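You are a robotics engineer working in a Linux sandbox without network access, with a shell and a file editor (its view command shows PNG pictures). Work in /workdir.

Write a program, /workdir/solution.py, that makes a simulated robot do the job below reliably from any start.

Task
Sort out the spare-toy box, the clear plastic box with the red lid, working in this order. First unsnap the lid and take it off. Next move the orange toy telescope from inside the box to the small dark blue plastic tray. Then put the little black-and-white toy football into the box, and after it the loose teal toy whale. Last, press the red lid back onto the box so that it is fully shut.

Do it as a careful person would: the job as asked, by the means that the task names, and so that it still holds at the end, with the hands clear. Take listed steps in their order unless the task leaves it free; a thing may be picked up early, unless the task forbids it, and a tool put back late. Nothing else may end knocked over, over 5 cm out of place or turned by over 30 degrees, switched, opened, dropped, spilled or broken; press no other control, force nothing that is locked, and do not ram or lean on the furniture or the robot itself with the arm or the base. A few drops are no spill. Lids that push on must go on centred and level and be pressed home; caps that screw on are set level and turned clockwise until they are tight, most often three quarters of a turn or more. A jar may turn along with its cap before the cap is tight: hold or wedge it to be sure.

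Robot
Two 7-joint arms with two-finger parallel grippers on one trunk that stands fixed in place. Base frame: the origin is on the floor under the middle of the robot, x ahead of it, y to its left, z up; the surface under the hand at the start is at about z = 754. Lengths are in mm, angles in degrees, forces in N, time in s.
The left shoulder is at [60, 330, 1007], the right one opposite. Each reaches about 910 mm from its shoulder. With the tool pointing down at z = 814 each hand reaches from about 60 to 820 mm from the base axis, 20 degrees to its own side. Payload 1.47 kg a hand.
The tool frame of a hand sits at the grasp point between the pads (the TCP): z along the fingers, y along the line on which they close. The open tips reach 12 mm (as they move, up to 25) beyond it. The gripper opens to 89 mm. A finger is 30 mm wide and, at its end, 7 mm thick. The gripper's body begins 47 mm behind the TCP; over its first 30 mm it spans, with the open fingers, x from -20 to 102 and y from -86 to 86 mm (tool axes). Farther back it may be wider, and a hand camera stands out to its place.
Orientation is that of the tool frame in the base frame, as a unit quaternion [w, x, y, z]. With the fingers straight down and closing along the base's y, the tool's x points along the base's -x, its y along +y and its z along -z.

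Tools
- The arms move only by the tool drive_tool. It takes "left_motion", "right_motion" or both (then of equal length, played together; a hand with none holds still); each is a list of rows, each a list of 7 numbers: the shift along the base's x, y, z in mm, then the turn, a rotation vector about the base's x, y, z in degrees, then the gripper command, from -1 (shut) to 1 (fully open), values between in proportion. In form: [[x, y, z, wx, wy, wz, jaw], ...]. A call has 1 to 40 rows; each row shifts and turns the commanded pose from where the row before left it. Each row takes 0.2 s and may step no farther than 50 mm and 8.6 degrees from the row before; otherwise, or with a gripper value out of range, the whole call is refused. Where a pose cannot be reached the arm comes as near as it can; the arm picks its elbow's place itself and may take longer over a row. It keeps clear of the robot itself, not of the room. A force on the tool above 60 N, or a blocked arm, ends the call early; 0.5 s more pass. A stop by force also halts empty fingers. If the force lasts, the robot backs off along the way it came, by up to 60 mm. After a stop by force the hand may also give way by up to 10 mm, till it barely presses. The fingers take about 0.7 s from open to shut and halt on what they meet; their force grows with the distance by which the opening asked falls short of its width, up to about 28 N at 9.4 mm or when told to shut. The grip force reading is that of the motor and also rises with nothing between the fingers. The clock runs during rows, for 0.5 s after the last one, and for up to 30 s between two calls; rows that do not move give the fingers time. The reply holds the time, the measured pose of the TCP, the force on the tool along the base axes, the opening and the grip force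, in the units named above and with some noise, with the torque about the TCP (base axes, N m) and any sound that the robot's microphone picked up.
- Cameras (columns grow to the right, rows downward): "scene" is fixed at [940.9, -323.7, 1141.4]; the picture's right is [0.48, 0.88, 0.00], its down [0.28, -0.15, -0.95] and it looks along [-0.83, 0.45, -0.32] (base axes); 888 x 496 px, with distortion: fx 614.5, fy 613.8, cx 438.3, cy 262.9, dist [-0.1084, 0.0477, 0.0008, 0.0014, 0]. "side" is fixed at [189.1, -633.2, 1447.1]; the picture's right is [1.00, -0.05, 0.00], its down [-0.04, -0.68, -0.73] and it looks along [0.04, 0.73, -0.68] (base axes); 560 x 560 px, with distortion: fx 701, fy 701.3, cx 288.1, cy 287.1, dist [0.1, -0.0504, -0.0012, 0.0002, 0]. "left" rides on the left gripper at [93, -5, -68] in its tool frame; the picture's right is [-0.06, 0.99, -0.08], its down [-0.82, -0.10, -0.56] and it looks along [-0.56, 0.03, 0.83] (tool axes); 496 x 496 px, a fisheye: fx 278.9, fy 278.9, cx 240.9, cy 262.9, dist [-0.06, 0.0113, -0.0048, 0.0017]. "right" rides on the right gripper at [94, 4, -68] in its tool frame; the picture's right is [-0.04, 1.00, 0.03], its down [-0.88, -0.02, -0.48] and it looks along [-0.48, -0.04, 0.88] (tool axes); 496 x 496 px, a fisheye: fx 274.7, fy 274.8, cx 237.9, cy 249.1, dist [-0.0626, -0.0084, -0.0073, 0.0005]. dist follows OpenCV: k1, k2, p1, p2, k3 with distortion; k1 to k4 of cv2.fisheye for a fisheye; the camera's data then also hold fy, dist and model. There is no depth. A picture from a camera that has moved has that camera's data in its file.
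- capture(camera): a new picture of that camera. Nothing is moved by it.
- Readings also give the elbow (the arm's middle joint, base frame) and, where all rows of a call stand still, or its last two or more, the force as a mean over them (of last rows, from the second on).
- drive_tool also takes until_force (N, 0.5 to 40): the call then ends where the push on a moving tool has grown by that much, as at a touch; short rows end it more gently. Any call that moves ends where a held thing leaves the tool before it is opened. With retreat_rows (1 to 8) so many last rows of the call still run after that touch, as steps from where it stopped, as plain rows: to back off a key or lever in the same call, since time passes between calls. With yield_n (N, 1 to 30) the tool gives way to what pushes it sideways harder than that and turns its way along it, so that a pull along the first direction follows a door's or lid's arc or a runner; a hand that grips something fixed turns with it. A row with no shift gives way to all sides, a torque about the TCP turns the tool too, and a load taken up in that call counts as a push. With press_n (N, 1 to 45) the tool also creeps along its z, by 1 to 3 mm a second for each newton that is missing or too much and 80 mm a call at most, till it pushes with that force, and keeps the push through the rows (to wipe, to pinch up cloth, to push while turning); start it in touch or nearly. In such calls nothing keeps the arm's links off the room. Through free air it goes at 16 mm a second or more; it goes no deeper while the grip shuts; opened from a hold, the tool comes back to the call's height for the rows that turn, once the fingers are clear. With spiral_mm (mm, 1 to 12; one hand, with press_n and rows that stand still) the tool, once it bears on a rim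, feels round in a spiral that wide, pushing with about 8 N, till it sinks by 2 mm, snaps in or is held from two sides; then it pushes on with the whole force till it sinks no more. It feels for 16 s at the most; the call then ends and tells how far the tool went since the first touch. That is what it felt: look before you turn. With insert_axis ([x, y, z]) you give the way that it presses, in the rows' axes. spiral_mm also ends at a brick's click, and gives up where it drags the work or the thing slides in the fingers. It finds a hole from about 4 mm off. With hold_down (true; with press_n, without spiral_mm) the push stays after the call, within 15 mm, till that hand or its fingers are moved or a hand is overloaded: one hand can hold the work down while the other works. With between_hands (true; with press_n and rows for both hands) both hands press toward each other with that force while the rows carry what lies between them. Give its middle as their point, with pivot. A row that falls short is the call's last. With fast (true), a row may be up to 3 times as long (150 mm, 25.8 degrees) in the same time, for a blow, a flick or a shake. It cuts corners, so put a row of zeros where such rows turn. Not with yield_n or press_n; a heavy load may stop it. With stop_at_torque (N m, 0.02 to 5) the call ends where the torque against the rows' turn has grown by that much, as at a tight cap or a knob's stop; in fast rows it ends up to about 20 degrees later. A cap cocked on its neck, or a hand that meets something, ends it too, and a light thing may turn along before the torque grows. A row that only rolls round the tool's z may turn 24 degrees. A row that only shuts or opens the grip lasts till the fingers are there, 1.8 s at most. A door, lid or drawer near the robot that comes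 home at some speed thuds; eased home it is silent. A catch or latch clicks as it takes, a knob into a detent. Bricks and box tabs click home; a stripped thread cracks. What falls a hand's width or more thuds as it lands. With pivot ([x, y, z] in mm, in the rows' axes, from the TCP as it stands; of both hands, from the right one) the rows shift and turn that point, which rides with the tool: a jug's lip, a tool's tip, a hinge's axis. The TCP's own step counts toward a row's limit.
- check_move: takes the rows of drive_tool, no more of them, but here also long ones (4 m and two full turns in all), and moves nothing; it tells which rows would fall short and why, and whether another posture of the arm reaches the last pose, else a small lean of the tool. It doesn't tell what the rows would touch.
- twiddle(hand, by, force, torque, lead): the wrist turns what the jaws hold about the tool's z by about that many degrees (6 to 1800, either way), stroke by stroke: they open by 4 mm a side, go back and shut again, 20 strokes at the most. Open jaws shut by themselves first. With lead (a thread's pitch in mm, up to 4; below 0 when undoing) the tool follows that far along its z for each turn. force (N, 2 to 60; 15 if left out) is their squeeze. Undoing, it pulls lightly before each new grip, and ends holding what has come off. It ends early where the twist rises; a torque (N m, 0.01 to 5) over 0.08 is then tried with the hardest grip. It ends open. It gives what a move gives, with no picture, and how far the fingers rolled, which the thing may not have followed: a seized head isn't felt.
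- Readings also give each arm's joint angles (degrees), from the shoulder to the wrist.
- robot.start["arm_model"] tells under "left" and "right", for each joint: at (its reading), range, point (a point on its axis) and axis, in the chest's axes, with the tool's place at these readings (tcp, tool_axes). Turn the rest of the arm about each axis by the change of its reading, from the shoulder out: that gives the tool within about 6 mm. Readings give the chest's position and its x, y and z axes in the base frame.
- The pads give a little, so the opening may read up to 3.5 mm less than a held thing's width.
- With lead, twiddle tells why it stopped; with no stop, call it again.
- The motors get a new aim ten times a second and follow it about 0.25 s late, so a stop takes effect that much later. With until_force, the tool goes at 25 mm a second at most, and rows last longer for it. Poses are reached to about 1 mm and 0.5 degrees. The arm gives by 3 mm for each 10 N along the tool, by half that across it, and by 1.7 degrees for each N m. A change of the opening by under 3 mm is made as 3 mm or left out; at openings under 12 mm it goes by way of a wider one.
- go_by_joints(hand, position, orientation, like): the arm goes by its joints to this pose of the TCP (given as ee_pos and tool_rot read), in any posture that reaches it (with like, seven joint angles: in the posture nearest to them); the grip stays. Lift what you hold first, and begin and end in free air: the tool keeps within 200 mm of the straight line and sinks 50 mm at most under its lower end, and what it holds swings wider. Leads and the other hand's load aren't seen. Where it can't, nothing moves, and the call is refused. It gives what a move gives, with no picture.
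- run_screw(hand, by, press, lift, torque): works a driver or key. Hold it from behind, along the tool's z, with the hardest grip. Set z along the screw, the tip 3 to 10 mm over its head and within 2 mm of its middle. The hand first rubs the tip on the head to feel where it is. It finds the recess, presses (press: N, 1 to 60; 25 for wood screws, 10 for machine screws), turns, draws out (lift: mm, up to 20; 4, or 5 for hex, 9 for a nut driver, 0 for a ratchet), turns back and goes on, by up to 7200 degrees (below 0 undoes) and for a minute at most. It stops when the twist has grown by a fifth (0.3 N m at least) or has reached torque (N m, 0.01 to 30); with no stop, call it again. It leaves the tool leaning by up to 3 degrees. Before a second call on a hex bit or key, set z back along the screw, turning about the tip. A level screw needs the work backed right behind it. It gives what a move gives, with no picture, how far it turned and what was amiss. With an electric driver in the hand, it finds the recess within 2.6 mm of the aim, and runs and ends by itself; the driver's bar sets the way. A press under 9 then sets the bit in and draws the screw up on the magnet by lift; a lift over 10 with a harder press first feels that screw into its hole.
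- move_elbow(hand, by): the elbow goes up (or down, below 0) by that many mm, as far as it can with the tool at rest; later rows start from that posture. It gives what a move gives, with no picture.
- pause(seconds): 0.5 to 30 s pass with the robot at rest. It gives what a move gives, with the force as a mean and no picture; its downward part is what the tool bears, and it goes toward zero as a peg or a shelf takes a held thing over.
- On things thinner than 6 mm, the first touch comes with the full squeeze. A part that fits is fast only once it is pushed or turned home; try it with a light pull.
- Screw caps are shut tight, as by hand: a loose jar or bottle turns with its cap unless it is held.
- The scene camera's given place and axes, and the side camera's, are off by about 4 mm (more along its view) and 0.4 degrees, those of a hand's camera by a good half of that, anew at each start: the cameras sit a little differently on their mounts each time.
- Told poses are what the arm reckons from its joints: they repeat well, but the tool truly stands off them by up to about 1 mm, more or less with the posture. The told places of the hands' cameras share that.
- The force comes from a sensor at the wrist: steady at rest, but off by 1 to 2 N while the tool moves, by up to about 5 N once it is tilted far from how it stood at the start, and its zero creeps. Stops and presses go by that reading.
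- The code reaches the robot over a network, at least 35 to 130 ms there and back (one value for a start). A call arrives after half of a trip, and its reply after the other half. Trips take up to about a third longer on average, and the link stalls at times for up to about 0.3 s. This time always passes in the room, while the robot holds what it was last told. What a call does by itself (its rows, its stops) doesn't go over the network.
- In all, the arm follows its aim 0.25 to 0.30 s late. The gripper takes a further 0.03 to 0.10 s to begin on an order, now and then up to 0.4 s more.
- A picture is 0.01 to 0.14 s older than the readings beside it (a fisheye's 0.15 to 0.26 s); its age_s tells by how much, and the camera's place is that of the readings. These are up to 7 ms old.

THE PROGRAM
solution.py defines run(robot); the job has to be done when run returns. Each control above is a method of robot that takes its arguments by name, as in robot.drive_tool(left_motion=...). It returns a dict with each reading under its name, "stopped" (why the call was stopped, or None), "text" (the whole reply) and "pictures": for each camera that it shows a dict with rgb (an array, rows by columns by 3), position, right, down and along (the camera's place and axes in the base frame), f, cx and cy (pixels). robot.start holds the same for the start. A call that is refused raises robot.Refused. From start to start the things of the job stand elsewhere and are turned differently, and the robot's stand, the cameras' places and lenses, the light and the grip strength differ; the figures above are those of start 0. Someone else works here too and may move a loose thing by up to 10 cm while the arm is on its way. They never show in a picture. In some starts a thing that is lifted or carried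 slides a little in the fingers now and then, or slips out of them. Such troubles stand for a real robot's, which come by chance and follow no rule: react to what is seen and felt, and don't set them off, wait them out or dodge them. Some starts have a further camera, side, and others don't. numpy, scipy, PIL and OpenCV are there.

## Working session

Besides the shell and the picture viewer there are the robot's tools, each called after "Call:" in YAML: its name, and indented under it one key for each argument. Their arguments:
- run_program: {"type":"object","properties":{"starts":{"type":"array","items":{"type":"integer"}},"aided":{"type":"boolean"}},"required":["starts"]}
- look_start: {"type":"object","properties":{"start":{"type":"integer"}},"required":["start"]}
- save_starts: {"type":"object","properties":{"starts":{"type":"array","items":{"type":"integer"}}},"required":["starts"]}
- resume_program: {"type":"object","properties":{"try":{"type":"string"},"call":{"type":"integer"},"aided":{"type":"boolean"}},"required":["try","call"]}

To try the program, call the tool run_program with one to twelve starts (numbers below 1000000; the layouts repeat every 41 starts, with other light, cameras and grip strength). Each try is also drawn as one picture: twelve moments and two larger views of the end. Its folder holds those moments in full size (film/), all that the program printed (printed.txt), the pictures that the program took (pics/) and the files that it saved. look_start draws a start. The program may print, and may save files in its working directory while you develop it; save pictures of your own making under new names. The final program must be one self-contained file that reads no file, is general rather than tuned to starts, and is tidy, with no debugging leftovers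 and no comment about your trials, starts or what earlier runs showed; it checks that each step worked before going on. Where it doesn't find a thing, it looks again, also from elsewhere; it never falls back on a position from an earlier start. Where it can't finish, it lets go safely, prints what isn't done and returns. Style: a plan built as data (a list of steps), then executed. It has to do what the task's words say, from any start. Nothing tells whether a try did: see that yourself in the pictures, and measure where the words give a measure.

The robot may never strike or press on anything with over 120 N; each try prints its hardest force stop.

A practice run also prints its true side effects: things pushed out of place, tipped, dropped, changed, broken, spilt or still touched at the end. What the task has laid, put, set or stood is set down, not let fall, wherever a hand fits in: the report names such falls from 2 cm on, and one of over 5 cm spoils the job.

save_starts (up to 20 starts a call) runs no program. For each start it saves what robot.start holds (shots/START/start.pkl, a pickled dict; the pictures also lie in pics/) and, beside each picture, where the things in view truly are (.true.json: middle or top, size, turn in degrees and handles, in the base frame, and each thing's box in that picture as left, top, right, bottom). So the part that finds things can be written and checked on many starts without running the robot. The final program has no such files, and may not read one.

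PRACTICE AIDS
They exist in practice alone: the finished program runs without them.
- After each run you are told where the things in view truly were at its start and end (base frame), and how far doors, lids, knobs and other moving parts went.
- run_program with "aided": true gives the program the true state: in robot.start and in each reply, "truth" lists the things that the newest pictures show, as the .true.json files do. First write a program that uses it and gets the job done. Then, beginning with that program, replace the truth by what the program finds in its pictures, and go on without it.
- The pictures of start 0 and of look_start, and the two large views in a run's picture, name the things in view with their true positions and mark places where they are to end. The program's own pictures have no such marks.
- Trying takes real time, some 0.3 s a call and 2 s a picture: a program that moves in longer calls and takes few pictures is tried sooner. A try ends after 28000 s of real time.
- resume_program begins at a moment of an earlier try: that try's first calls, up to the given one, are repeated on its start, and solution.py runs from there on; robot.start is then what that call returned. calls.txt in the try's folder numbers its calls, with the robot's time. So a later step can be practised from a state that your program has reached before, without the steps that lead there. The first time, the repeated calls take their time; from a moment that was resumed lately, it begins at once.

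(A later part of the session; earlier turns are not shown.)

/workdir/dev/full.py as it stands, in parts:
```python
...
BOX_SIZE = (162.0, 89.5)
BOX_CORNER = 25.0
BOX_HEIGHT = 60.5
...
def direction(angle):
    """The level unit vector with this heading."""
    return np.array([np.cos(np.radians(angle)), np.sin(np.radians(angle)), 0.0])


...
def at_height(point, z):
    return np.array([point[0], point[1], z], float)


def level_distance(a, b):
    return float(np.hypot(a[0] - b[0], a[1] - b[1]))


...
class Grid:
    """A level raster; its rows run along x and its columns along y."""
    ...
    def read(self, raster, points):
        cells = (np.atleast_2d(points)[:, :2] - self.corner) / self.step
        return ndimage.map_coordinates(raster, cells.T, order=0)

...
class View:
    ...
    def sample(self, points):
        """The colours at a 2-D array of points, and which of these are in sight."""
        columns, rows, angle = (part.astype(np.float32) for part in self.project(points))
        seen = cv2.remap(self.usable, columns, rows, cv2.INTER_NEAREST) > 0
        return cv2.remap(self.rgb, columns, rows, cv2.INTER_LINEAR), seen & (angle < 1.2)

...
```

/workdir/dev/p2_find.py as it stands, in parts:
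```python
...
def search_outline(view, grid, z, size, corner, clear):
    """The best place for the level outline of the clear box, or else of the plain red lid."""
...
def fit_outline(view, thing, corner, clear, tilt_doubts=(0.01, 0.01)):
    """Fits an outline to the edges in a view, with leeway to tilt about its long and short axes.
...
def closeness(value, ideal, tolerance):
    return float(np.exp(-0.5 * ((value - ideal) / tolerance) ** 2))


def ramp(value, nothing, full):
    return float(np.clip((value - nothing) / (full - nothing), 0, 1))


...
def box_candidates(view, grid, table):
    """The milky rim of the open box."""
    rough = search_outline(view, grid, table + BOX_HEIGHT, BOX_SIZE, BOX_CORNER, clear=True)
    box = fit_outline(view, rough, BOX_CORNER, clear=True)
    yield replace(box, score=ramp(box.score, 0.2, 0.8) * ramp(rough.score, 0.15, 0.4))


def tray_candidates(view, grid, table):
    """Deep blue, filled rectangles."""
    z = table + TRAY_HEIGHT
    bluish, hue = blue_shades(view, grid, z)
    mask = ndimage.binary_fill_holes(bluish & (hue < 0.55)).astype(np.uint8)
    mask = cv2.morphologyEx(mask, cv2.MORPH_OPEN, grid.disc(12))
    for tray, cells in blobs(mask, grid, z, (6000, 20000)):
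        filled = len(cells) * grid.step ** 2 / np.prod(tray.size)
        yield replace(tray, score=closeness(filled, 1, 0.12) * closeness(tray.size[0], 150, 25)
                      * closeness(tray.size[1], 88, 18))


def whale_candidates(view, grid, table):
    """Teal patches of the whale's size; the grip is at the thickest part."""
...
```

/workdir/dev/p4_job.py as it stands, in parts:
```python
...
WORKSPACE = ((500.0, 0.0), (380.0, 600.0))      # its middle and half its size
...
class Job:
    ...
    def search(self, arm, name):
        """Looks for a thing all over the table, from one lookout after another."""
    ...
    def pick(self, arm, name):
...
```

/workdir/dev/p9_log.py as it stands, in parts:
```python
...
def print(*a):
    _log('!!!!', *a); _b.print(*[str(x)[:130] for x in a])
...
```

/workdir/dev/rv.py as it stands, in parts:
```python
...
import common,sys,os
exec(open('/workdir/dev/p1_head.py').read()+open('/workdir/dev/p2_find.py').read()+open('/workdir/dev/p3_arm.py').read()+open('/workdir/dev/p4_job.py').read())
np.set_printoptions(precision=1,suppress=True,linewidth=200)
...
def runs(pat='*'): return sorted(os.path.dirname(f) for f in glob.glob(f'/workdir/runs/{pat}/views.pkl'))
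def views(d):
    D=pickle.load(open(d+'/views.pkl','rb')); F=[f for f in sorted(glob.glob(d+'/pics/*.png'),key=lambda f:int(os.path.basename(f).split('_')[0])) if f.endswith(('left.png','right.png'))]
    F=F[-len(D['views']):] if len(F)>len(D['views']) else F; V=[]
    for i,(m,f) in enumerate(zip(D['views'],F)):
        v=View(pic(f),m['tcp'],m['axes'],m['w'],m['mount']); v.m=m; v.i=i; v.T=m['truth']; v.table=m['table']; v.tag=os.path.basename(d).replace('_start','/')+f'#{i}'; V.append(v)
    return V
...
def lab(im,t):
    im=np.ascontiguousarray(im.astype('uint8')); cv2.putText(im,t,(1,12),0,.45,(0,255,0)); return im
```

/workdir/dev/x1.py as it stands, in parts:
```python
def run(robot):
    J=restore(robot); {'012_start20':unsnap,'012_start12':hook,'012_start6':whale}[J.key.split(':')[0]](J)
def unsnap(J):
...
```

Call:
run_program:
  starts: [20,1,9,21,10,5]
  aided: true

```text
start 20: the program ran to its end; ended at 216 s after 109 calls; force stops 0; side effects: none; picture: runs/018_start20/film.png
truly, at the start (base frame, mm): spare toy box middle [432.0, 127.0, 777.0], turned -172.0 degrees; toy telescope middle [432.0, 127.0, 761.0], turned 98.0 degrees; toy tray top [350.0, -16.0, 751.0], turned -97.0 degrees; toy football middle [461.0, -244.0, 756.0], turned -30.0 degrees; spares box top [432.0, 127.0, 751.0], turned -172.0 degrees; toy whale middle [488.0, -114.0, 755.0], turned -4.0 degrees; lid middle [432.0, 127.0, 806.0], turned -172.0 degrees; small tray middle [350.0, -16.0, 761.0], turned -97.0 degrees; flask cup middle [704.0, -315.0, 979.0], turned 114.0 degrees; wrapped card stack middle [739.0, 190.0, 778.0], turned -107.0 degrees; wrapped card stack middle [731.0, 269.0, 778.0], turned 163.0 degrees; vacuum flask middle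 [704.0, -315.0, 874.0], turned 114.0 degrees; wrapped card stack middle [738.0, 189.0, 770.0], turned -106.0 degrees; wrapped card stack middle [731.0, 268.0, 770.0], turned 164.0 degrees; ink-stained blank top left dust flap middle [551.0, 465.0, 748.0], turned to -0.0 degrees (shut -30.0, open 110.0)
truly, at the end (base frame, mm): spare toy box middle [428.0, 146.0, 777.0], turned -171.0 degrees; toy telescope middle [352.0, 1.0, 761.0], turned 83.0 degrees; toy tray top [350.0, -16.0, 751.0], turned -97.0 degrees; toy football middle [399.0, 146.0, 760.0], turned 13.0 degrees; spares box top [428.0, 146.0, 751.0], turned -171.0 degrees; toy whale middle [455.0, 139.0, 759.0], turned -4.0 degrees; ink-stained blank top left dust flap middle [551.0, 465.0, 748.0], turned to -0.0 degrees (shut -30.0, open 110.0); ink-stained blank top lid tab middle [544.0, 508.0, 747.0], turned to 0.0 degrees (shut 0.0, open 90.0); ink-stained blank top lid middle [558.0, 505.0, 747.0], turned to 90.0 degrees (shut 0.0, open 100.0); lid middle [428.0, 146.0, 806.0], turned -171.0 degrees; ink-stained blank barcode panel middle [600.0, 453.0, 748.0], turned to 3.0 degrees (shut 1.0, open 179.0); ink-stained blank front panel middle [605.0, 474.0, 749.0], turned to 3.0 degrees (shut 1.0, open 179.0); mug middle [655.0, -429.0, 797.0], turned 27.0 degrees; flask cup middle [704.0, -315.0, 979.0], turned 114.0 degrees
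truly, parts that move: ink-stained blank top left dust flap turns from -30 (shut) to 110 (open) degrees: -0 at the start, -0 to -0 on the way, -0 at the end; ink-stained blank top lid tab turns from 0 (shut) to 90 (open) degrees: 0 at the start, 0 to 0 on the way, 0 at the end; ink-stained blank front panel turns from 1 (shut) to 179 (open) degrees: 3 at the start, 3 to 3 on the way, 3 at the end; ink-stained blank top lid turns from 0 (shut) to 100 (open) degrees: 90 at the start, 90 to 90 on the way, 90 at the end; top green flat box blank top lid tab turns from 0 (shut) to 90 (open) degrees: -0 at the start, -0 to -0 on the way, -0 at the end; ink-stained blank barcode panel turns from 1 (shut) to 179 (open) degrees: 3 at the start, 3 to 3 on the way, 3 at the end

start 1: the program ran to its end; ended at 262 s after 144 calls; force stops 0; side effects: none; picture: runs/018_start1/film.png
truly, at the start (base frame, mm): spare toy box middle [526.0, 190.0, 771.0], turned 166.0 degrees; toy telescope middle [526.0, 190.0, 754.0], turned 76.0 degrees; toy tray top [436.0, -129.0, 744.0], turned -153.0 degrees; toy football middle [402.0, 82.0, 749.0], turned -24.0 degrees; spares box top [526.0, 190.0, 744.0], turned 166.0 degrees; toy whale middle [595.0, -188.0, 748.0], turned 153.0 degrees; small tray middle [436.0, -129.0, 753.0], turned -153.0 degrees; flask cup middle [722.0, -265.0, 972.0], turned 81.0 degrees; lid middle [526.0, 190.0, 800.0], turned 166.0 degrees; vacuum flask middle [722.0, -265.0, 867.0], turned 81.0 degrees; mug middle [594.0, -404.0, 792.0], turned 66.0 degrees
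truly, at the end (base frame, mm): spare toy box middle [526.0, 184.0, 771.0], turned 167.0 degrees; toy telescope middle [447.0, -121.0, 754.0], turned 27.0 degrees; toy tray top [436.0, -128.0, 744.0], turned -153.0 degrees; toy football middle [497.0, 208.0, 753.0], turned -29.0 degrees; spares box top [526.0, 184.0, 744.0], turned 167.0 degrees; toy whale middle [555.0, 182.0, 752.0], turned 176.0 degrees; mug middle [594.0, -404.0, 792.0], turned 66.0 degrees; lid middle [526.0, 184.0, 800.0], turned 167.0 degrees
truly, parts that move: ink-stained blank top lid tab turns from 0 (shut) to 90 (open) degrees: 0 at the start, 0 to 0 on the way, 0 at the end; ink-stained blank top right dust flap turns from -30 (shut) to 110 (open) degrees: 0 at the start, 0 to 0 on the way, 0 at the end; ink-stained blank top lid turns from 0 (shut) to 100 (open) degrees: 90 at the start, 90 to 90 on the way, 90 at the end; ink-stained blank top left dust flap turns from -30 (shut) to 110 (open) degrees: -0 at the start, -0 to -0 on the way, -0 at the end; ink-stained blank side panel turns from 3 (shut) to 90 (open) degrees: 3 at the start, 3 to 3 on the way, 3 at the end; ink-stained blank front panel turns from 1 (shut) to 179 (open) degrees: 3 at the start, 3 to 3 on the way, 3 at the end; ink-stained blank barcode panel turns from 1 (shut) to 179 (open) degrees: 3 at the start, 3 to 3 on the way, 3 at the end; top green flat box blank top lid tab turns from 0 (shut) to 90 (open) degrees: -0 at the start, -0 to -0 on the way, -0 at the end
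put the football into the box: the box cannot be made out from close by

start 9: the program ran to its end; ended at 246 s after 124 calls; force stops 0; side effects: none; picture: runs/018_start9/film.png
truly, at the start (base frame, mm): spare toy box middle [570.0, 208.0, 784.0], turned 169.0 degrees; toy telescope middle [570.0, 208.0, 768.0], turned 79.0 degrees; toy tray top [438.0, -201.0, 758.0], turned 72.0 degrees; toy football middle [635.0, -174.0, 762.0], turned -66.0 degrees; spares box top [570.0, 208.0, 758.0], turned 169.0 degrees; toy whale middle [571.0, -52.0, 761.0], turned -113.0 degrees; lid middle [570.0, 208.0, 813.0], turned 169.0 degrees; small tray middle [438.0, -201.0, 766.0], turned 72.0 degrees
truly, at the end (base frame, mm): spare toy box middle [570.0, 205.0, 784.0], turned 169.0 degrees; toy telescope middle [444.0, -189.0, 768.0], turned 72.0 degrees; toy tray top [438.0, -201.0, 758.0], turned 72.0 degrees; toy football middle [540.0, 214.0, 766.0], turned -49.0 degrees; spares box top [570.0, 205.0, 758.0], turned 169.0 degrees; toy whale middle [600.0, 203.0, 765.0], turned 179.0 degrees; small tray middle [438.0, -201.0, 766.0], turned 72.0 degrees; lid middle [569.0, 205.0, 814.0], turned 169.0 degrees
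truly, parts that move: ink-stained blank top left dust flap turns from -30 (shut) to 110 (open) degrees: -0 at the start, -0 to -0 on the way, -0 at the end; ink-stained blank top lid tab turns from 0 (shut) to 90 (open) degrees: 0 at the start, 0 to 0 on the way, 0 at the end; ink-stained blank top lid turns from 0 (shut) to 100 (open) degrees: 90 at the start, 90 to 90 on the way, 90 at the end; ink-stained blank front panel turns from 1 (shut) to 179 (open) degrees: 3 at the start, 3 to 3 on the way, 3 at the end; top green flat box blank top lid tab turns from 0 (shut) to 90 (open) degrees: -0 at the start, -0 to -0 on the way, -0 at the end; top green flat box blank top lid turns from 0 (shut) to 100 (open) degrees: 90 at the start, 90 to 90 on the way, 90 at the end; top green flat box blank top right dust flap turns from -30 (shut) to 110 (open) degrees: 0 at the start, 0 to 0 on the way, 0 at the end; top green flat box blank top left dust flap turns from -30 (shut) to 110 (open) degrees: -0 at the start, -0 to -0 on the way, -0 at the end

start 21: the program ran to its end; ended at 251 s after 130 calls; force stops 0; side effects: none; picture: runs/018_start21/film.png
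truly, at the start (base frame, mm): spare toy box middle [382.0, 174.0, 785.0], turned -177.0 degrees; toy telescope middle [382.0, 174.0, 769.0], turned 93.0 degrees; toy tray top [335.0, -198.0, 759.0], turned 30.0 degrees; toy football middle [363.0, 101.0, 763.0], turned -171.0 degrees; spares box top [382.0, 174.0, 759.0], turned -177.0 degrees; toy whale middle [373.0, -58.0, 762.0], turned -71.0 degrees; lid middle [382.0, 174.0, 814.0], turned -177.0 degrees; small tray middle [335.0, -198.0, 767.0], turned 30.0 degrees; flask cup middle [709.0, -341.0, 987.0], turned 167.0 degrees; toy spade middle [684.0, -44.0, 758.0], turned 174.0 degrees; wrapped card stack middle [674.0, 247.0, 787.0], turned -105.0 degrees; wrapped card stack middle [664.0, 325.0, 787.0], turned 165.0 degrees; toy dinosaur middle [703.0, -49.0, 760.0], turned 104.0 degrees; wrapped card stack middle [674.0, 245.0, 778.0], turned -104.0 degrees; wrapped card stack middle [663.0, 324.0, 778.0], turned 166.0 degrees; wrapped card stack middle [674.0, 246.0, 769.0], turned -105.0 degrees
truly, at the end (base frame, mm): spare toy box middle [368.0, 164.0, 785.0], turned -177.0 degrees; toy telescope middle [346.0, -190.0, 768.0], turned 30.0 degrees; toy tray top [335.0, -198.0, 759.0], turned 30.0 degrees; toy football middle [340.0, 167.0, 767.0], turned -176.0 degrees; spares box top [368.0, 164.0, 759.0], turned -177.0 degrees; toy whale middle [399.0, 158.0, 766.0], turned -1.0 degrees; mug middle [564.0, -429.0, 806.0], turned 119.0 degrees; lid middle [368.0, 164.0, 814.0], turned -177.0 degrees; small tray middle [335.0, -198.0, 767.0], turned 30.0 degrees; ink-stained blank top right dust flap middle [576.0, 463.0, 756.0], turned to 0.0 degrees (shut -30.0, open 110.0); sponge middle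 [506.0, 660.0, 771.0]; ink-stained blank side panel middle [585.0, 513.0, 756.0], turned to 3.0 degrees (shut 3.0, open 90.0); ink-stained blank top lid tab middle [595.0, 443.0, 755.0], turned to 0.0 degrees (shut 0.0, open 90.0); ink-stained blank top lid middle [597.0, 457.0, 755.0], turned to 90.0 degrees (shut 0.0, open 100.0); flask cup middle [709.0, -341.0, 987.0], turned 167.0 degrees; ink-stained blank middle [607.0, 509.0, 755.0], turned 170.0 degrees
truly, parts that move: ink-stained blank top lid tab turns from 0 (shut) to 90 (open) degrees: 0 at the start, 0 to 0 on the way, 0 at the end; ink-stained blank top right dust flap turns from -30 (shut) to 110 (open) degrees: 0 at the start, 0 to 0 on the way, 0 at the end; ink-stained blank top lid turns from 0 (shut) to 100 (open) degrees: 90 at the start, 90 to 90 on the way, 90 at the end; ink-stained blank side panel turns from 3 (shut) to 90 (open) degrees: 3 at the start, 3 to 3 on the way, 3 at the end; ink-stained blank top left dust flap turns from -30 (shut) to 110 (open) degrees: -0 at the start, -0 to -0 on the way, -0 at the end; ink-stained blank bottom right dust flap turns from -30 (shut) to 110 (open) degrees: 0 at the start, 0 to 0 on the way, 0 at the end
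unsnap the lid and take it off: the left arm was stopped in row 8 (left hand): the held thing left the tool; the commanded pose is

start 10: the program ran to its end; ended at 218 s after 109 calls; force stops 0; side effects: none; picture: runs/018_start10/film.png
truly, at the start (base frame, mm): spare toy box middle [450.0, 174.0, 787.0], turned -176.0 degrees; toy telescope middle [450.0, 174.0, 771.0], turned 94.0 degrees; toy tray top [532.0, 37.0, 761.0], turned -153.0 degrees; toy football middle [357.0, 92.0, 765.0], turned 88.0 degrees; spares box top [450.0, 174.0, 761.0], turned -176.0 degrees; toy whale middle [561.0, -154.0, 765.0], turned 32.0 degrees; lid middle [450.0, 174.0, 816.0], turned -176.0 degrees; small tray middle [532.0, 37.0, 769.0], turned -153.0 degrees; flask cup middle [796.0, -286.0, 989.0], turned 119.0 degrees; ink-stained blank top left dust flap middle [555.0, 450.0, 758.0], turned to -0.0 degrees (shut -30.0, open 110.0); ink-stained blank top lid tab middle [522.0, 479.0, 757.0], turned to 0.0 degrees (shut 0.0, open 90.0); ink-stained blank top lid middle [535.0, 485.0, 757.0], turned to 90.0 degrees (shut 0.0, open 100.0); ink-stained blank top right dust flap middle [528.0, 506.0, 759.0], turned to 0.0 degrees (shut -30.0, open 110.0); toy spade middle [752.0, -36.0, 760.0], turned 175.0 degrees; ink-stained blank front panel middle [591.0, 492.0, 759.0], turned to 3.0 degrees (shut 1.0, open 179.0); toy dinosaur middle [771.0, -40.0, 763.0], turned 105.0 degrees
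truly, at the end (base frame, mm): spare toy box middle [460.0, 183.0, 787.0], turned -175.0 degrees; toy telescope middle [541.0, 42.0, 771.0], turned 27.0 degrees; toy tray top [532.0, 37.0, 761.0], turned -153.0 degrees; toy football middle [428.0, 182.0, 769.0], turned 138.0 degrees; spares box top [460.0, 183.0, 761.0], turned -175.0 degrees; toy whale middle [493.0, 177.0, 769.0], turned 13.0 degrees; ink-stained blank top lid tab middle [522.0, 479.0, 757.0], turned to 0.0 degrees (shut 0.0, open 90.0); ink-stained blank top right dust flap middle [528.0, 506.0, 759.0], turned to 0.0 degrees (shut -30.0, open 110.0); ink-stained blank top lid middle [535.0, 485.0, 757.0], turned to 90.0 degrees (shut 0.0, open 100.0); lid middle [460.0, 183.0, 816.0], turned -175.0 degrees; ink-stained blank top left dust flap middle [555.0, 450.0, 758.0], turned to -0.0 degrees (shut -30.0, open 110.0); ink-stained blank side panel middle [573.0, 528.0, 759.0], turned to 3.0 degrees (shut 3.0, open 90.0); ink-stained blank middle [583.0, 508.0, 757.0], turned 116.0 degrees; ink-stained blank front panel middle [591.0, 492.0, 759.0], turned to 3.0 degrees (shut 1.0, open 179.0); ink-stained blank barcode panel middle [600.0, 472.0, 758.0], turned to 3.0 degrees (shut 1.0, open 179.0); sponge middle [553.0, 663.0, 773.0]
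truly, parts that move: ink-stained blank top left dust flap turns from -30 (shut) to 110 (open) degrees: -0 at the start, -0 to -0 on the way, -0 at the end; ink-stained blank top lid tab turns from 0 (shut) to 90 (open) degrees: 0 at the start, 0 to 0 on the way, 0 at the end; ink-stained blank top lid turns from 0 (shut) to 100 (open) degrees: 90 at the start, 90 to 90 on the way, 90 at the end; ink-stained blank top right dust flap turns from -30 (shut) to 110 (open) degrees: 0 at the start, 0 to 0 on the way, 0 at the end; ink-stained blank front panel turns from 1 (shut) to 179 (open) degrees: 3 at the start, 3 to 3 on the way, 3 at the end; ink-stained blank barcode panel turns from 1 (shut) to 179 (open) degrees: 3 at the start, 3 to 3 on the way, 3 at the end; ink-stained blank side panel turns from 3 (shut) to 90 (open) degrees: 3 at the start, 3 to 3 on the way, 3 at the end; ink-stained blank bottom flap turns from 0 (shut) to 100 (open) degrees: 90 at the start, 90 to 90 on the way, 90 at the end

start 5: the program ran to its end; ended at 216 s after 110 calls; force stops 0; side effects: none; picture: runs/018_start5/film.png
truly, at the start (base frame, mm): spare toy box middle [442.0, 130.0, 786.0], turned 157.0 degrees; toy telescope middle [442.0, 130.0, 770.0], turned 67.0 degrees; toy tray top [346.0, -28.0, 760.0], turned -101.0 degrees; toy football middle [413.0, -213.0, 764.0], turned -119.0 degrees; spares box top [442.0, 130.0, 760.0], turned 157.0 degrees; toy whale middle [416.0, -263.0, 764.0], turned -74.0 degrees; lid middle [442.0, 130.0, 815.0], turned 157.0 degrees; small tray middle [346.0, -28.0, 769.0], turned -101.0 degrees; flask cup middle [706.0, -396.0, 988.0], turned 73.0 degrees
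truly, at the end (base frame, mm): spare toy box middle [446.0, 126.0, 786.0], turned 172.0 degrees; toy telescope middle [354.0, -12.0, 770.0], turned 78.0 degrees; toy tray top [344.0, -28.0, 760.0], turned -101.0 degrees; toy football middle [417.0, 132.0, 768.0], turned -104.0 degrees; spares box top [446.0, 126.0, 760.0], turned 172.0 degrees; toy whale middle [476.0, 112.0, 767.0], turned -1.0 degrees; mug middle [532.0, -441.0, 804.0], turned 2.0 degrees; ink-stained blank top lid tab middle [545.0, 397.0, 756.0], turned to 0.0 degrees (shut 0.0, open 90.0); ink-stained blank top right dust flap middle [554.0, 424.0, 758.0], turned to 0.0 degrees (shut -30.0, open 110.0); ink-stained blank top lid middle [559.0, 402.0, 756.0], turned to 90.0 degrees (shut 0.0, open 100.0); ink-stained blank top left dust flap middle [575.0, 365.0, 757.0], turned to -0.0 degrees (shut -30.0, open 110.0); flask cup middle [706.0, -396.0, 988.0], turned 73.0 degrees; ink-stained blank side panel middle [602.0, 440.0, 758.0], turned to 3.0 degrees (shut 3.0, open 90.0); lid middle [446.0, 126.0, 815.0], turned 172.0 degrees; ink-stained blank middle [609.0, 419.0, 756.0], turned 109.0 degrees; ink-stained blank front panel middle [615.0, 402.0, 758.0], turned to 3.0 degrees (shut 1.0, open 179.0)
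truly, parts that move: ink-stained blank top lid tab turns from 0 (shut) to 90 (open) degrees: 0 at the start, 0 to 0 on the way, 0 at the end; ink-stained blank top lid turns from 0 (shut) to 100 (open) degrees: 90 at the start, 90 to 90 on the way, 90 at the end; ink-stained blank front panel turns from 1 (shut) to 179 (open) degrees: 3 at the start, 3 to 3 on the way, 3 at the end; ink-stained blank side panel turns from 3 (shut) to 90 (open) degrees: 3 at the start, 3 to 3 on the way, 3 at the end; ink-stained blank bottom flap turns from 0 (shut) to 100 (open) degrees: 90 at the start, 90 to 90 on the way, 90 at the end; ink-stained blank top left dust flap turns from -30 (shut) to 110 (open) degrees: -0 at the start, -0 to -0 on the way, -0 at the end; ink-stained blank top right dust flap turns from -30 (shut) to 110 (open) degrees: 0 at the start, 0 to 0 on the way, 0 at the end; ink-stained blank barcode panel turns from 1 (shut) to 179 (open) degrees: 3 at the start, 3 to 3 on the way, 3 at the end
```

```bash
cd /workdir/dev; cat > sm.py <<'E'
import sys,glob,re,numpy as np
for f in sorted(glob.glob(f'/workdir/runs/{sys.argv[1]}*/log.txt')):
    L=open(f).read().split('\n'); sc={}; er={}; o=[]; mf=0
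    for i,l in enumerate(L):
        m=re.search(r'spot (\w+) .* s([\d.]+)( ERR \[(.*?)\] (\S+))?',l)
        if m:
            sc.setdefault(m[1],[]).append(m[2].lstrip('0').replace('1.00','1'))
            if m[3]: er.setdefault(m[1],[]).append(np.hypot(*map(float,m[4].split())))
        m=re.search(r'spot (\w+) NONE',l)
        if m: sc.setdefault(m[1],[]).append('-')
        m=re.search(r'fit lid .* s([\d.]+)',l)
        if m: sc.setdefault('fit',[]).append(m[1].lstrip('0'))
        if 'heard' in l: o.append(l.split()[0]+':'+l.split('heard:')[1].strip()[:20])
        if '!!!!' in l: o.append('\n    '+l[:140]+'\n   ')
        m=re.search(r'^(\d+) \S+ (pick|put)<.* w([\d.]+) ',l)
        if m and float(m[3])<35 and (not o or o[-1]!='w%.0f'%float(m[3])): o.append('w%.0f'%float(m[3]))
        m=re.search(r'^(\d+) \S+ (\w+).* F \[(.*?)\]',l)
        if m and m[2]!='press_lid':
            F=np.linalg.norm(list(map(float,m[3].split())))
            if F>6: o.append(f'{m[1]}:{m[2]}F{F:.0f}')
    print(f.split('/')[-2],' '.join(o)); print('    ',' | '.join(f"{k[:4]} {' '.join(v)}"+(f" e{max(er[k]):.0f}" if k in er else '') for k,v in sc.items()))
E
python3 sm.py 018; ./lg 018 21 | sed -n '/^1[5-9] /,/^29 /p' | cut -c1-130 | head -24;  ./lg 018 1 | sed -n '/football into/,/!!!!/p' | cut -c1-130 | grep -A1 'LOOK'|grep -v '^--'
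```

```text
018_start1 24:pop w21 w20 w16 
    !!!! put the football into the box: the box cannot be made out from close by
    w16 w26 142:snap
     lid .96 .99 1 1 1 .99 e1 | tray .88 - .59 .77 e4 | whal .66 - .82 .73 e4 | foot .99 .91 .97 1 .96 .95 e3 | fit 1.00 1.00 .93 1.00 | tele .99 .96 e4 | box 1 .75 .53 .53 .62 .60 .53 1 1 1 1 1 1 e306
018_start10 24:pop w20 w16 w26 107:snap
     lid .85 1 .99 .99 .99 e1 | tray .80 .70 .54 .73 e3 | whal .88 - .92 .95 e7 | foot 1 .87 .97 .97 .97 e2 | fit .96 .99 .94 | tele 1 .98 e4 | box 1 - 1 1 .99 1 1 e1
018_start20 24:pop w20 w17 w19 107:snap
     lid .84 1 .97 1 1 e1 | tray .87 .70 .64 .62 e6 | whal .76 - .90 .91 e6 | foot .73 - .91 .94 .97 e2 | fit 1.00 .99 .86 | tele .99 .98 e4 | box 1 1 1 1 1 1 e1
018_start21 24:pop 
    !!!! unsnap the lid and take it off: the left arm was stopped in row 8 (left hand): the held thing left the tool; the commanded pose is now 
    w21 w20 w17 w21 94:pickF7 w20 128:snap
     lid .96 1 .96 .97 .88 1 e2 | tray .80 - - .31 .60 e9 | whal .99 .85 .86 .92 1 e5 | foot 1 .96 .95 .99 .81 .85 e2 | fit .97 1.00 .96 .91 | tele 1 .97 e3 | box 1 1 1 1 1 1 1 e1
018_start5 24:pop w21 w20 w17 w26 108:snap
     lid .87 .99 .97 .97 .99 e3 | tray .91 .85 .65 .69 e6 | whal .85 - .96 .96 e3 | foot .99 - 1 .99 .99 e3 | fit 1.00 .97 .94 | tele 1 .98 e4 | box .99 .99 .99 .99 .99 .99 e1
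018_start9 24:unsnapF10 25:pop w20 w16 w26 123:snap
     lid .68 .87 .95 .89 .97 .81 e3 | tray .80 - .40 .68 e7 | whal .95 - .96 .99 e7 | foot .98 - .96 .99 1 e3 | fit 1.00 .96 .92 .97 | tele 1 .98 e3 | box 1 1 1 1 1 1 e2
15 33.1 pinch<take_off_lid L [338.8 213.1 818.4] h-177 F [0.3 0 0.8] w22.1 TOUCH
16 33.9 pinch<take_off_lid L [339 213 818.3] h-177 F [0.2 0.2 2.5] w21.8 
17 34.9 pinch<take_off_lid L [339.3 212.7 818.3] h-177 F [0.3 -0.7 3.1] w11.9 
 TRUTH box [367 173 785] -176 0 [755, 815]
 TRUTH toy telescope [367 173 769] 94 0 [759, 778]
 TRUTH lid [367 173 814] -176 0 [806, 823]
18 38.2 slide_box<steady_box L [323.8 213 818.4] h-176 F [1.2 0.4 2.8] w11.9 
19 41.2 travel<hold_box R [287.1 7.7 855.2] h-176 F [0.4 0.3 -0.3] w88.7 
20 45.8 hold_box<steady_box R [279.5 167.3 855] h-176 F [-1.3 -0.9 -0.9] w88.7 
21 50.6 hold_box<steady_box R [279.7 167.6 770.4] h-176 F [-1.3 -0.7 -1.1] w88.7 
22 53.4 hold_box<steady_box R [332.6 170.5 770.4] h-176 F [-1.4 -0.7 -1] w88.7 
23 54.9 hold_box<steady_box R [332.6 170.4 770.4] h-176 F [-1.1 -0.3 -1.2] w78.5 
24 56.9 unsnap<take_off_lid L [323.9 212.9 826.7] h-177 F [0.1 -0.1 0.1] w0 LOST r8
!!!! unsnap the lid and take it off: the left arm was LOST r8
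25 57.9 release<let_go L [323.9 212.8 826.7] h-177 F [0.1 0.2 -0.1] w10.9 
26 58.9 release<let_go L [323.4 212.7 851.6] h-177 F [0.1 0 0] w10.9 
27 59.8 release_box<let_go R [332.7 170.3 770.4] h-176 F [-1.3 -1.1 -1.2] w88.7 
28 61.2 release_box<let_go R [277.5 167 772.7] h-176 F [-1.2 -0.8 -0.8] w88.7 
29 62.4 release_box<let_go R [277.5 166.7 854.5] h-176 F [-0.8 -0.8 -1.1] w88.7 
54 LOOK #11 right
 spot football [403.6 81.4 749.8] h0 tilt[0 0] s0.97 ERR [1.6 -0.6] 24
61 LOOK #12 right
 spot box [318.2 49.5 793.7] h-90.6 tilt[0 0] s0.53 ERR [-193.8 -109.5] -84.6
63 LOOK #13 right
 spot box [303 -64 791.3] h-90.5 tilt[0 0] s0.53 ERR [-209 -223] -84.5
65 LOOK #14 right
 spot box [308.4 48.4 805.7] h-89.7 tilt[0 0] s0.62 ERR [-203.6 -110.6] -83.7
67 LOOK #15 right
 spot box [300.7 -62.7 793.2] h-90.9 tilt[0 0] s0.60 ERR [-211.3 -221.7] -84.9
69 LOOK #16 right
 spot box [306.8 48.2 806.3] h-89.6 tilt[0 0] s0.53 ERR [-205.2 -110.8] -83.6
```

```bash
cd /workdir/dev && ./lg 018 21 | sed -n '/whale into/,/^103 /p' | cut -c1-130; ./lg 018 20 | sed -n '/whale into/,/^82 /p' | cut -c1-130; ./lg 018 9 | sed -n '/^23 /,/^27 /p' | cut -c1-130; grep -A6 '^24' ../runs/018_start21/calls.txt | cut -c1-200 | head -3; ./lg 018 21 | sed -n '/^3[2-5] /,+1p' | cut -c1-130
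```

```text
==== put the whale into the box
89 177.7 travel<locate R [334.3 -59.2 840.3] h-173 F [-0.2 -0.2 -0.2] w40.1 
90 LOOK #16 right
 spot whale [373.5 -53.1 763.5] h-168.3 tilt[0 0] s0.92 ERR [0.5 4.9] 82.7
91 179 pick<move_toy R [379.7 -55.1 827.2] h-169 F [-0.1 -0.3 -0.4] w45.2 
92 184.6 pick<move_toy R [379.8 -54.4 753.1] h-169 F [0.1 -0.5 -0.1] w45.2 TOUCH
93 185.3 pick<move_toy R [379.8 -54.5 754.3] h-169 F [0 -0.3 -0.3] w45.2 
 TRUTH toy whale [374 -58 765] -79 13 [753, 777]
94 186.6 pick<move_toy R [381.7 -53.6 758.7] h-169 F [0.3 -0.2 6.8] w20.7 
 TRUTH toy whale [373 -59 847] -83 15 [835, 860]
95 188.4 pick<move_toy R [380 -54.9 840.7] h-169 F [-0.3 0 -0.5] w20.4 
 TRUTH toy whale [375 124 846] -1 15 [834, 858]
96 191.2 travel<locate R [371.5 132.4 839.4] h-87 F [-0.1 -0.1 -0.9] w20.4 
97 LOOK #17 right
 spot box [369.2 171.9 814.9] h3.3 tilt[0 0] s1.00 ERR [0.2 -0.1] 0.3
 spot football [340.3 168.9 765] h0 tilt[0 0] s0.85 ERR [0.3 -2.1] -6
 TRUTH toy whale [402 166 835] -1 15 [823, 848]
98 192.6 put<move_toy R [398.6 174 828.9] h-87 F [0.3 0.1 0.1] w20.4 
 TRUTH toy whale [402 166 769] -1 15 [757, 782]
99 197.4 put<move_toy R [398.5 173.8 762.4] h-87 F [-0.2 0 0.3] w20.4 TOUCH
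 TRUTH toy whale [400 165 766] -2 0 [759, 774]
100 198.6 release<put R [398.5 173.8 762.3] h-87 F [-0.1 0 -0.2] w30.9 
101 200 release<put R [398.3 173.1 840.1] h-87 F [-0.1 -0.4 -0.7] w30.9 
102 201.1 travel<locate R [372.1 131.6 841.2] h-87 F [0.3 0.1 0] w30.9 
103 LOOK #18 right
==== put the whale into the box
68 143.2 travel<locate R [482.3 -148.6 832.1] h-98 F [0.1 0.2 0.3] w40.4 
69 LOOK #14 right
 spot whale [489.6 -111.3 755.3] h78.1 tilt[0 0] s0.90 ERR [1.6 2.7] 82.1
70 144.5 pick<move_toy R [487.6 -105.6 819.6] h-102 F [0.4 0 -0.1] w45.2 
71 150 pick<move_toy R [487.2 -105.4 746.2] h-102 F [-0.1 0.2 0.5] w45.2 TOUCH
72 150.8 pick<move_toy R [487.4 -105.3 747.1] h-102 F [0.3 0.2 0.3] w45.2 
 TRUTH toy whale [489 -111 762] -45 51 [740, 785]
73 152.6 pick<move_toy R [487.6 -104.6 748.5] h-102 F [0.5 1 2.8] w19.2 
 TRUTH toy whale [489 -112 847] -45 51 [824, 869]
74 154.5 pick<move_toy R [487.6 -105.5 832.8] h-102 F [0.1 0.2 0.1] w19.2 
 TRUTH toy whale [433 109 846] -25 51 [824, 869]
75 156.8 travel<locate R [429.8 114.8 832.5] h-82 F [0.2 0.3 0.3] w18.9 
76 LOOK #15 right
 spot box [425.2 154.7 808.6] h7.7 tilt[0 0] s1.00 ERR [0.2 -0.3] -0.3
 spot football [396.9 150.2 756.8] h0 tilt[0 0] s0.97 ERR [-0.1 -1.8] -16
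 TRUTH toy whale [458 153 833] -25 51 [811, 855]
77 158.5 put<move_toy R [454.8 158.5 819.2] h-82 F [0.3 0.5 -0.6] w18.9 
 TRUTH toy whale [458 153 766] -25 52 [744, 789]
78 163.7 put<move_toy R [455.2 158.8 752.4] h-82 F [0 0.2 0.6] w18.9 TOUCH
 TRUTH toy whale [452 148 759] -6 0 [751, 766]
79 164.8 release<put R [454.7 158.3 752.5] h-82 F [0 0.3 0.1] w29.6 
80 166.2 release<put R [454.9 158.1 832.1] h-82 F [0.3 -0.1 -0.4] w29.6 
81 167.3 travel<locate R [429.5 115.2 832.2] h-83 F [0.5 0.6 0] w29.6 
82 LOOK #16 right
23 56.1 hold_box<steady_box R [503.8 140 769.6] h168 F [-2.7 -1.3 2.3] w78.4 
 TRUTH box [539 136 789] 169 1 [758, 820]
 TRUTH toy telescope [539 136 772] 79 1 [762, 783]
 TRUTH lid [539 135 818] 169 1 [809, 827]
24 58.7 unsnap<take_off_lid L [508 186.2 823.6] h169 F [3.4 2.5 -8.8] w11.8 
 TRUTH box [541 134 784] 169 0 [754, 814]
 TRUTH toy telescope [541 134 768] 79 0 [758, 778]
 TRUTH lid [540 132 831] 168 0 [822, 839]
25 60.3 unsnap<take_off_lid L [509.4 183.3 835.7] h169 F [-0.1 -0.2 -0.4] w11.8 heard: pop
 TRUTH lid [540 132 843] 168 0 [835, 852]
26 61.5 lift_lid<set_lid_aside L [508.7 183.7 848.6] h169 F [0.1 -0.2 -0.4] w11.8 
 TRUTH lid [569 277 843] 168 0 [834, 851]
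27 63.5 set_lid_aside<let_go L [537.8 328 847.9] h169 F [0 -0.3 -0.2] w11.8 
24 56.9 s drive_tool
25 57.9 s drive_tool
26 58.9 s drive_tool
32 69.6 travel<locate L [316.2 169.7 902.4] h-177 F [0.4 0 0.2] w22.1 
33 LOOK #7 left
34 71.5 travel<pinch L [323.2 212.6 843.8] h-176 F [0.3 -0.1 0.3] w22.1 
35 LOOK #8 left
```

```bash
cd /workdir/dev && cat > t_box.py <<'E'
from rv import *
from multiprocessing import Pool
def job(a):
    d,i=a; v=views(d)[i]; T=v.T.get('spare toy box')
    g=Grid(v.tcp,215,2.)
    r=search_outline(v,g,v.table+BOX_HEIGHT,BOX_SIZE,BOX_CORNER,True); l=fit_outline(v,r,BOX_CORNER,True)
    return (level_distance(l.centre,T['c'])<5,round(r.score,2),round(l.score,2),round(l.centre[2]-v.table-BOX_HEIGHT),round(level_distance(v.tcp,T['c'])),v.tag)
if __name__=='__main__':
    A=[(d,v.i) for d in runs(sys.argv[1]) for v in views(d) if v.i>6]
    with Pool(2) as p: R=p.map(job,A)
    t=[r[1:] for r in R if r[0]]; f=[r[1:] for r in R if not r[0]]
    print('true',len(t),'z',min(r[2] for r in t),max(r[2] for r in t)); 
    for k in (0,1): print(*[' '.join(map(str,r)) for r in sorted(t,key=lambda r:r[k])[:6]],sep=' | ')
    print('false',len(f))
    for k in (0,1): print(*[' '.join(map(str,r)) for r in sorted(f,key=lambda r:-r[k])[:8]],sep=' | ')
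E
python3 t_box.py '01[28]*'
```

```text
true 108 z -2 6
0.18 0.67 4 44 018/9#22 | 0.21 0.46 0 176 018/10#11 | 0.23 0.64 6 66 012/12#28 | 0.24 0.69 2 65 012/20#17 | 0.26 0.64 2 65 012/20#11 | 0.26 0.61 2 67 012/20#14
0.21 0.46 0 176 018/10#11 | 0.35 0.51 1 65 012/20#15 | 0.33 0.53 1 65 012/20#12 | 0.26 0.61 2 67 012/20#14 | 0.35 0.63 0 64 012/20#8 | 0.23 0.64 6 66 012/12#28
false 64
0.43 0.63 -1 176 018/1#11 | 0.37 0.71 5 80 012/20#9 | 0.37 0.64 -7 268 018/1#15 | 0.36 0.6 -10 259 018/1#13 | 0.35 0.69 4 335 018/1#14 | 0.34 0.75 -10 210 018/1#12 | 0.34 0.66 6 335 018/1#16 | 0.33 0.66 -3 44 012/20#10
0.24 0.92 -13 42 018/1#26 | 0.28 0.91 -5 42 012/12#27 | 0.28 0.91 -6 43 012/12#40 | 0.32 0.91 5 43 012/20#13 | 0.29 0.86 5 43 012/20#16 | 0.25 0.86 -3 43 018/21#22 | 0.22 0.86 -2 214 018/9#14 | 0.2 0.84 -11 43 018/1#28
```

```bash
cd /workdir/dev && cat > t_wh.py <<'E'
from rv import *
ims=[]
for d in runs(sys.argv[1]):
    log=open(d+'/log.txt').read()
    for v in views(d):
        T=v.T.get('toy whale')
        if T is None or not ('locate_toy' in v.m['who'] or 'pick' in v.m['who']) or level_distance(v.tcp,T['c'])>60: continue
        c=sorted(whale_candidates(v,Grid(T['c'],60,1.),v.table),key=lambda t:-t.score)
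        if not c: continue
        w=c[0]; m=re.search(r'\n%d \S+ pick.* R \[(.*?)\] h(\S+) .* w([\d.]+) '%(v.m['n']+4),log)
        if not m: continue
        tip=np.array(list(map(float,m[1].split()))); h=float(m[2])
        if level_distance(tip,T['c'])>20: continue
        a,b=direction(T['yaw']+90),direction(T['yaw']); s=np.arange(-30,30,.25); o=at_height(T['c'],v.table+8)
        im,_=v.sample(o+s[:,None,None]*b+s[None,:,None]*a); im=lab(np.clip(im*1.3,0,255),f'{v.tag} w{m[3]}')
        px=lambda p:(int((p-o)@a*4+120),int((p-o)@b*4+120))
        for sg in (1,-1): cv2.line(im,px(tip+sg*16*direction(h+90)-11*direction(h)),px(tip+sg*16*direction(h+90)+11*direction(h)),(255,255,0),1)
        ims.append(im)
while len(ims)%4: ims.append(ims[0]*0)
cv2.imwrite('/tmp/a.png',np.vstack([np.hstack(ims[i:i+4]) for i in range(0,len(ims),4)])[...,::-1])
E
python3 t_wh.py '01[28]*'
```

```text
(no output)
```

View /tmp/a.png

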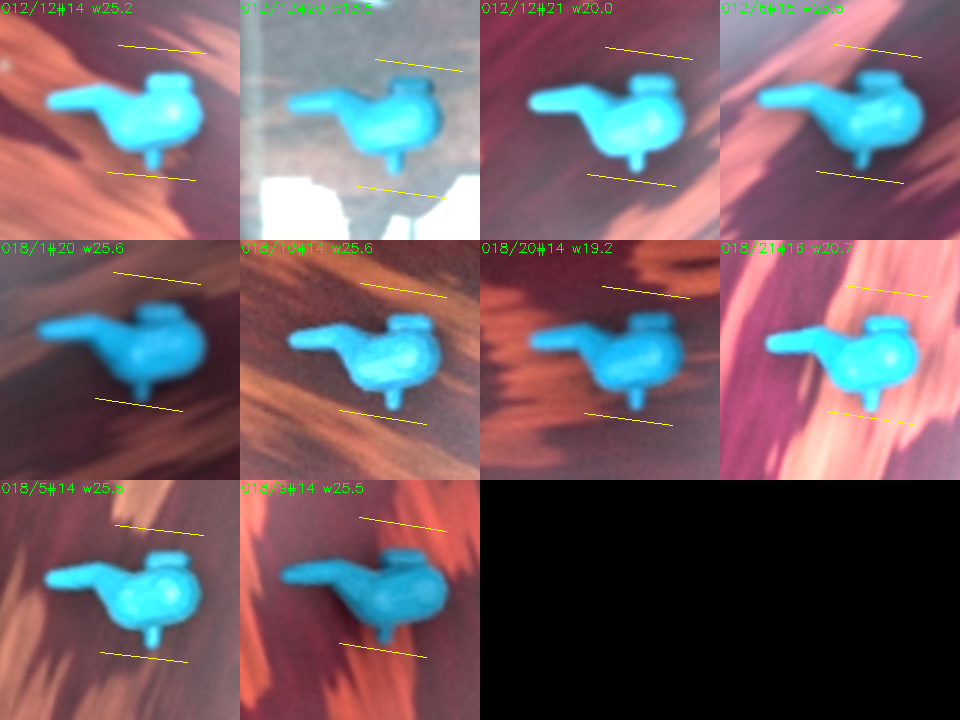

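```bash
cd /workdir/dev && sed -i "s/if v.i>6\]/if v.i>6 and (len(sys.argv)<3 or (v.m['side']=='right' or v.m['who']=='locate<put_on_lid') and level_distance(v.tcp,v.T['spare toy box']['c'])<150)]/" t_box.py && python3 t_box.py '01[28]*' open; python3 - <<'E'
from rv import *
V=views(runs('018_start21')[0]); W=views(runs('018_start9')[0]); X=views(runs('018_start1')[0])
ims=[]
for v in [v for v in V+W if 'container' in v.m['who'] and level_distance(v.tcp,v.T['toy tray']['c'])<70]+[X[11],W[22]]:
    for t in tray_candidates(v,Grid(v.tcp,200,1.),v.table): print(v.tag,t.centre-v.T['toy tray']['c'],t.size,t.score,v.T['toy tray']['size'])
    ims.append(lab(cv2.resize(v.rgb,(330,330)),v.tag))
cv2.imwrite('/tmp/a.png',np.vstack([np.hstack(ims[:3]),np.hstack(ims[3:6])])[...,::-1])
E
```

```text
true 55 z -1 1
0.41 0.84 -1 112 018/21#13 | 0.43 0.95 1 139 018/1#17 | 0.54 1.0 1 41 018/1#8 | 0.54 1.0 -1 41 018/1#21 | 0.55 1.0 0 40 012/6#16 | 0.55 1.0 -1 41 018/1#19
0.41 0.84 -1 112 018/21#13 | 0.67 0.92 0 50 018/10#17 | 0.43 0.95 1 139 018/1#17 | 0.68 0.96 0 65 012/6#18 | 0.67 0.96 1 51 018/20#17 | 0.63 0.97 1 48 018/1#23
false 1
0.25 0.51 7 148 012/12#11
0.25 0.51 7 148 012/12#11
018/21#11 [ 5.   2.8 20.5] (123.29668426513672, 78.6681137084961) 0.31631262287972833 [129.0, 71.0]
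018/21#12 [-0.  -0.2 20.5] (135.3895721435547, 78.45216369628906) 0.6140762819793634 [129.0, 71.0]
018/9#9 [ 2.1  3.8 20.6] (128.0877685546875, 78.71182250976562) 0.3955033037636055 [129.0, 71.0]
018/9#10 [ 0.5 -0.4 20.6] (136.2040252685547, 78.64100646972656) 0.6819784680496304 [129.0, 71.0]
018/1#11 [ 2.  11.  20.3] (139.50326538085938, 103.17754364013672) 0.07859595391484164 [134.0, 74.0]
```

View /tmp/a.png

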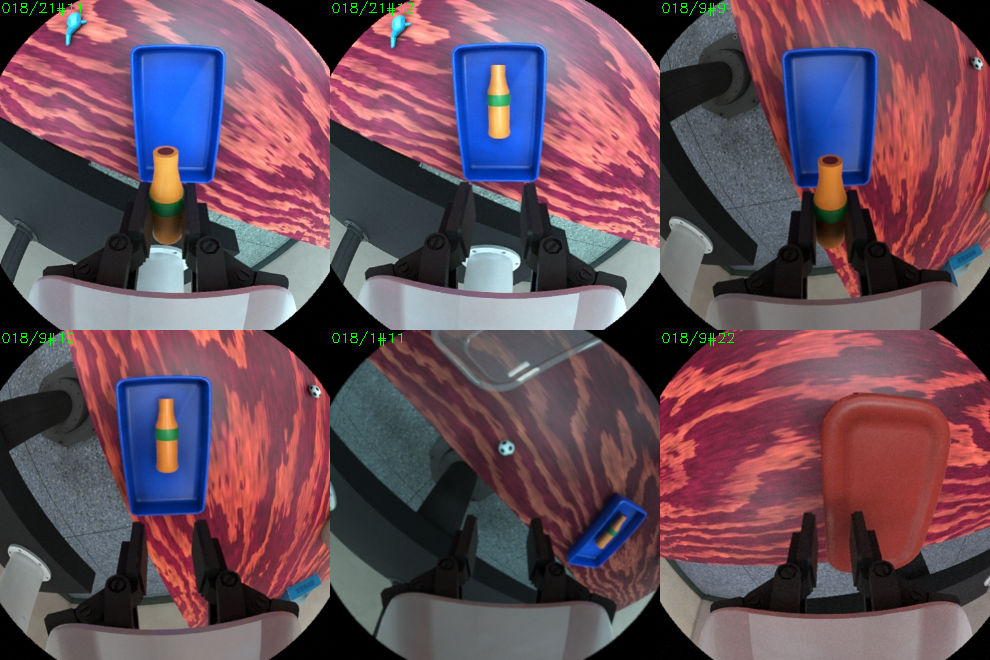

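```bash
cd /workdir/dev && python3 - <<'E'
s=open('p2_find.py').read()
def rep(a,b):
    global s
    assert s.count(a)==1,(a,s.count(a)); s=s.replace(a,b)
rep("ramp(box.score, 0.2, 0.8) * ramp(rough.score, 0.15, 0.4)","ramp(box.score, 0.6, 0.95) * ramp(rough.score, 0.25, 0.5)")
rep("""closeness(filled, 1, 0.12) * closeness(tray.size[0], 150, 25)
                      * closeness(tray.size[1], 88, 18))""","""closeness(filled, 1, 0.15) * closeness(tray.size[0], 140, 28)
                      * closeness(tray.size[1], 84, 20))""")
open('p2_find.py','w').write(s)
from rv import *
V=views(runs('012_start12')[0])
for v in V[15:19]:
    T=v.T['spare toy box']; g=Grid(*WORKSPACE,2.)
    r=search_outline(v,g,v.table+BOX_HEIGHT,BOX_SIZE,BOX_CORNER,True); l=fit_outline(v,r,BOX_CORNER,True)
    print(v.tag,v.tcp,r.score,l.score,l.centre-T['c'])
E
cat tv.py | head -30; python3 tv.py tray | tail -32 | cut -c1-150
```

```text
012/12#15 [408.4 -29.8 860.5] 0.23543106019496918 0.5178571428571429 [  11.6 -348.9   10.5]
012/12#16 [ 430.3 -140.5 1085.5] 0.2750621438026428 0.6160714285714286 [ 161.2 -559.5   55.9]
012/12#17 [ 480.3 -149.5 1085.4] 0.652552604675293 0.99375 [ 0.5 -0.7 32.7]
012/12#18 [414.4 125.5 861.2] 0.6300304532051086 1.0 [ 0.6 -0.2 32. ]
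from common import *
import time,sys
exec(open('p1_head.py').read()+open('p2_find.py').read())
np.set_printoptions(precision=1,suppress=True,linewidth=200)
def startviews(d):
    V=[];M=[]
    for h in('left','right'):
        q=d[h+'_tool_rot']; M.append(np.zeros(6))
        V.append(View(d['pictures'][h],np.array(d[h+'_ee_pos']),Rotation.from_quat([*q[1:],q[0]]).as_matrix(),d[h+'_gripper_width'],M[-1]))
    return V,M
if __name__=='__main__':
  import common
  ims=[]
  for s in S:
    d,T=load(s); z0=T['spare toy box']['foot_top_z'][0]; V,M=startviews(d); t0=time.time()
    G=Grid((500,0),(380,600),2.0)
    z=calibrate(V,M,G,754.,10.); zz=calibrate(V,M,G,z0,.3); t1=time.time()
    l=search_outline(V[0],G,z0+65,LID_SIZE,LID_CORNER,False); sc=l.score; l.centre[2]+=3
    l=along_sight(V[0],fit_outline(V[0],l,LID_CORNER,False),z0+68); t2=time.time()
    o=f"{s} dz {z-z0:.1f} lid {l.centre[:2]-T['lid']['centre'][:2]} {wrap(l.heading-T['lid']['yaw'],180):.1f} {np.array(l.size)} {sc:.2f} {l.score:.2f} |"
    m=TableMap(V,G,z0); G1=Grid((500,0),(380,600),1.0)
    for n,f in [('toy tray',tray_candidates),('toy whale',whale_candidates),('toy football',football_candidates)]:
        c=T[n].get('centre',T[n].get('top')); C=[x for v in V for x in f(v,G1,z0)]
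        if n=='toy tray': m.exempt(l); m.exempt(max(C,key=lambda x:x.score))
        else:
            for x in C:
                P=patch(x.centre,0,(-50,50),(-50,50)); x.score*=(1-m.clutter_share(P))**2*min(1,m.bare_share(P)/.4)
        good=[x for x in C if level_distance(x.centre,c)<15]; bad=[x.score for x in C if level_distance(x.centre,c)>=15]
        g=max(good,key=lambda x:x.score) if good else None
        o+=f" {g.score:.2f}/{max(bad,default=0):.2f} e{level_distance(g.centre,c):.0f}" if g else ' NONE'Traceback (most recent call last):
  File "/workdir/dev/tv.py", line 19, in <module>
    l=along_sight(V[0],fit_outline(V[0],l,LID_CORNER,False),z0+68); t2=time.time()
      ^^^^^^^^^^^
NameError: name 'along_sight' is not defined
```

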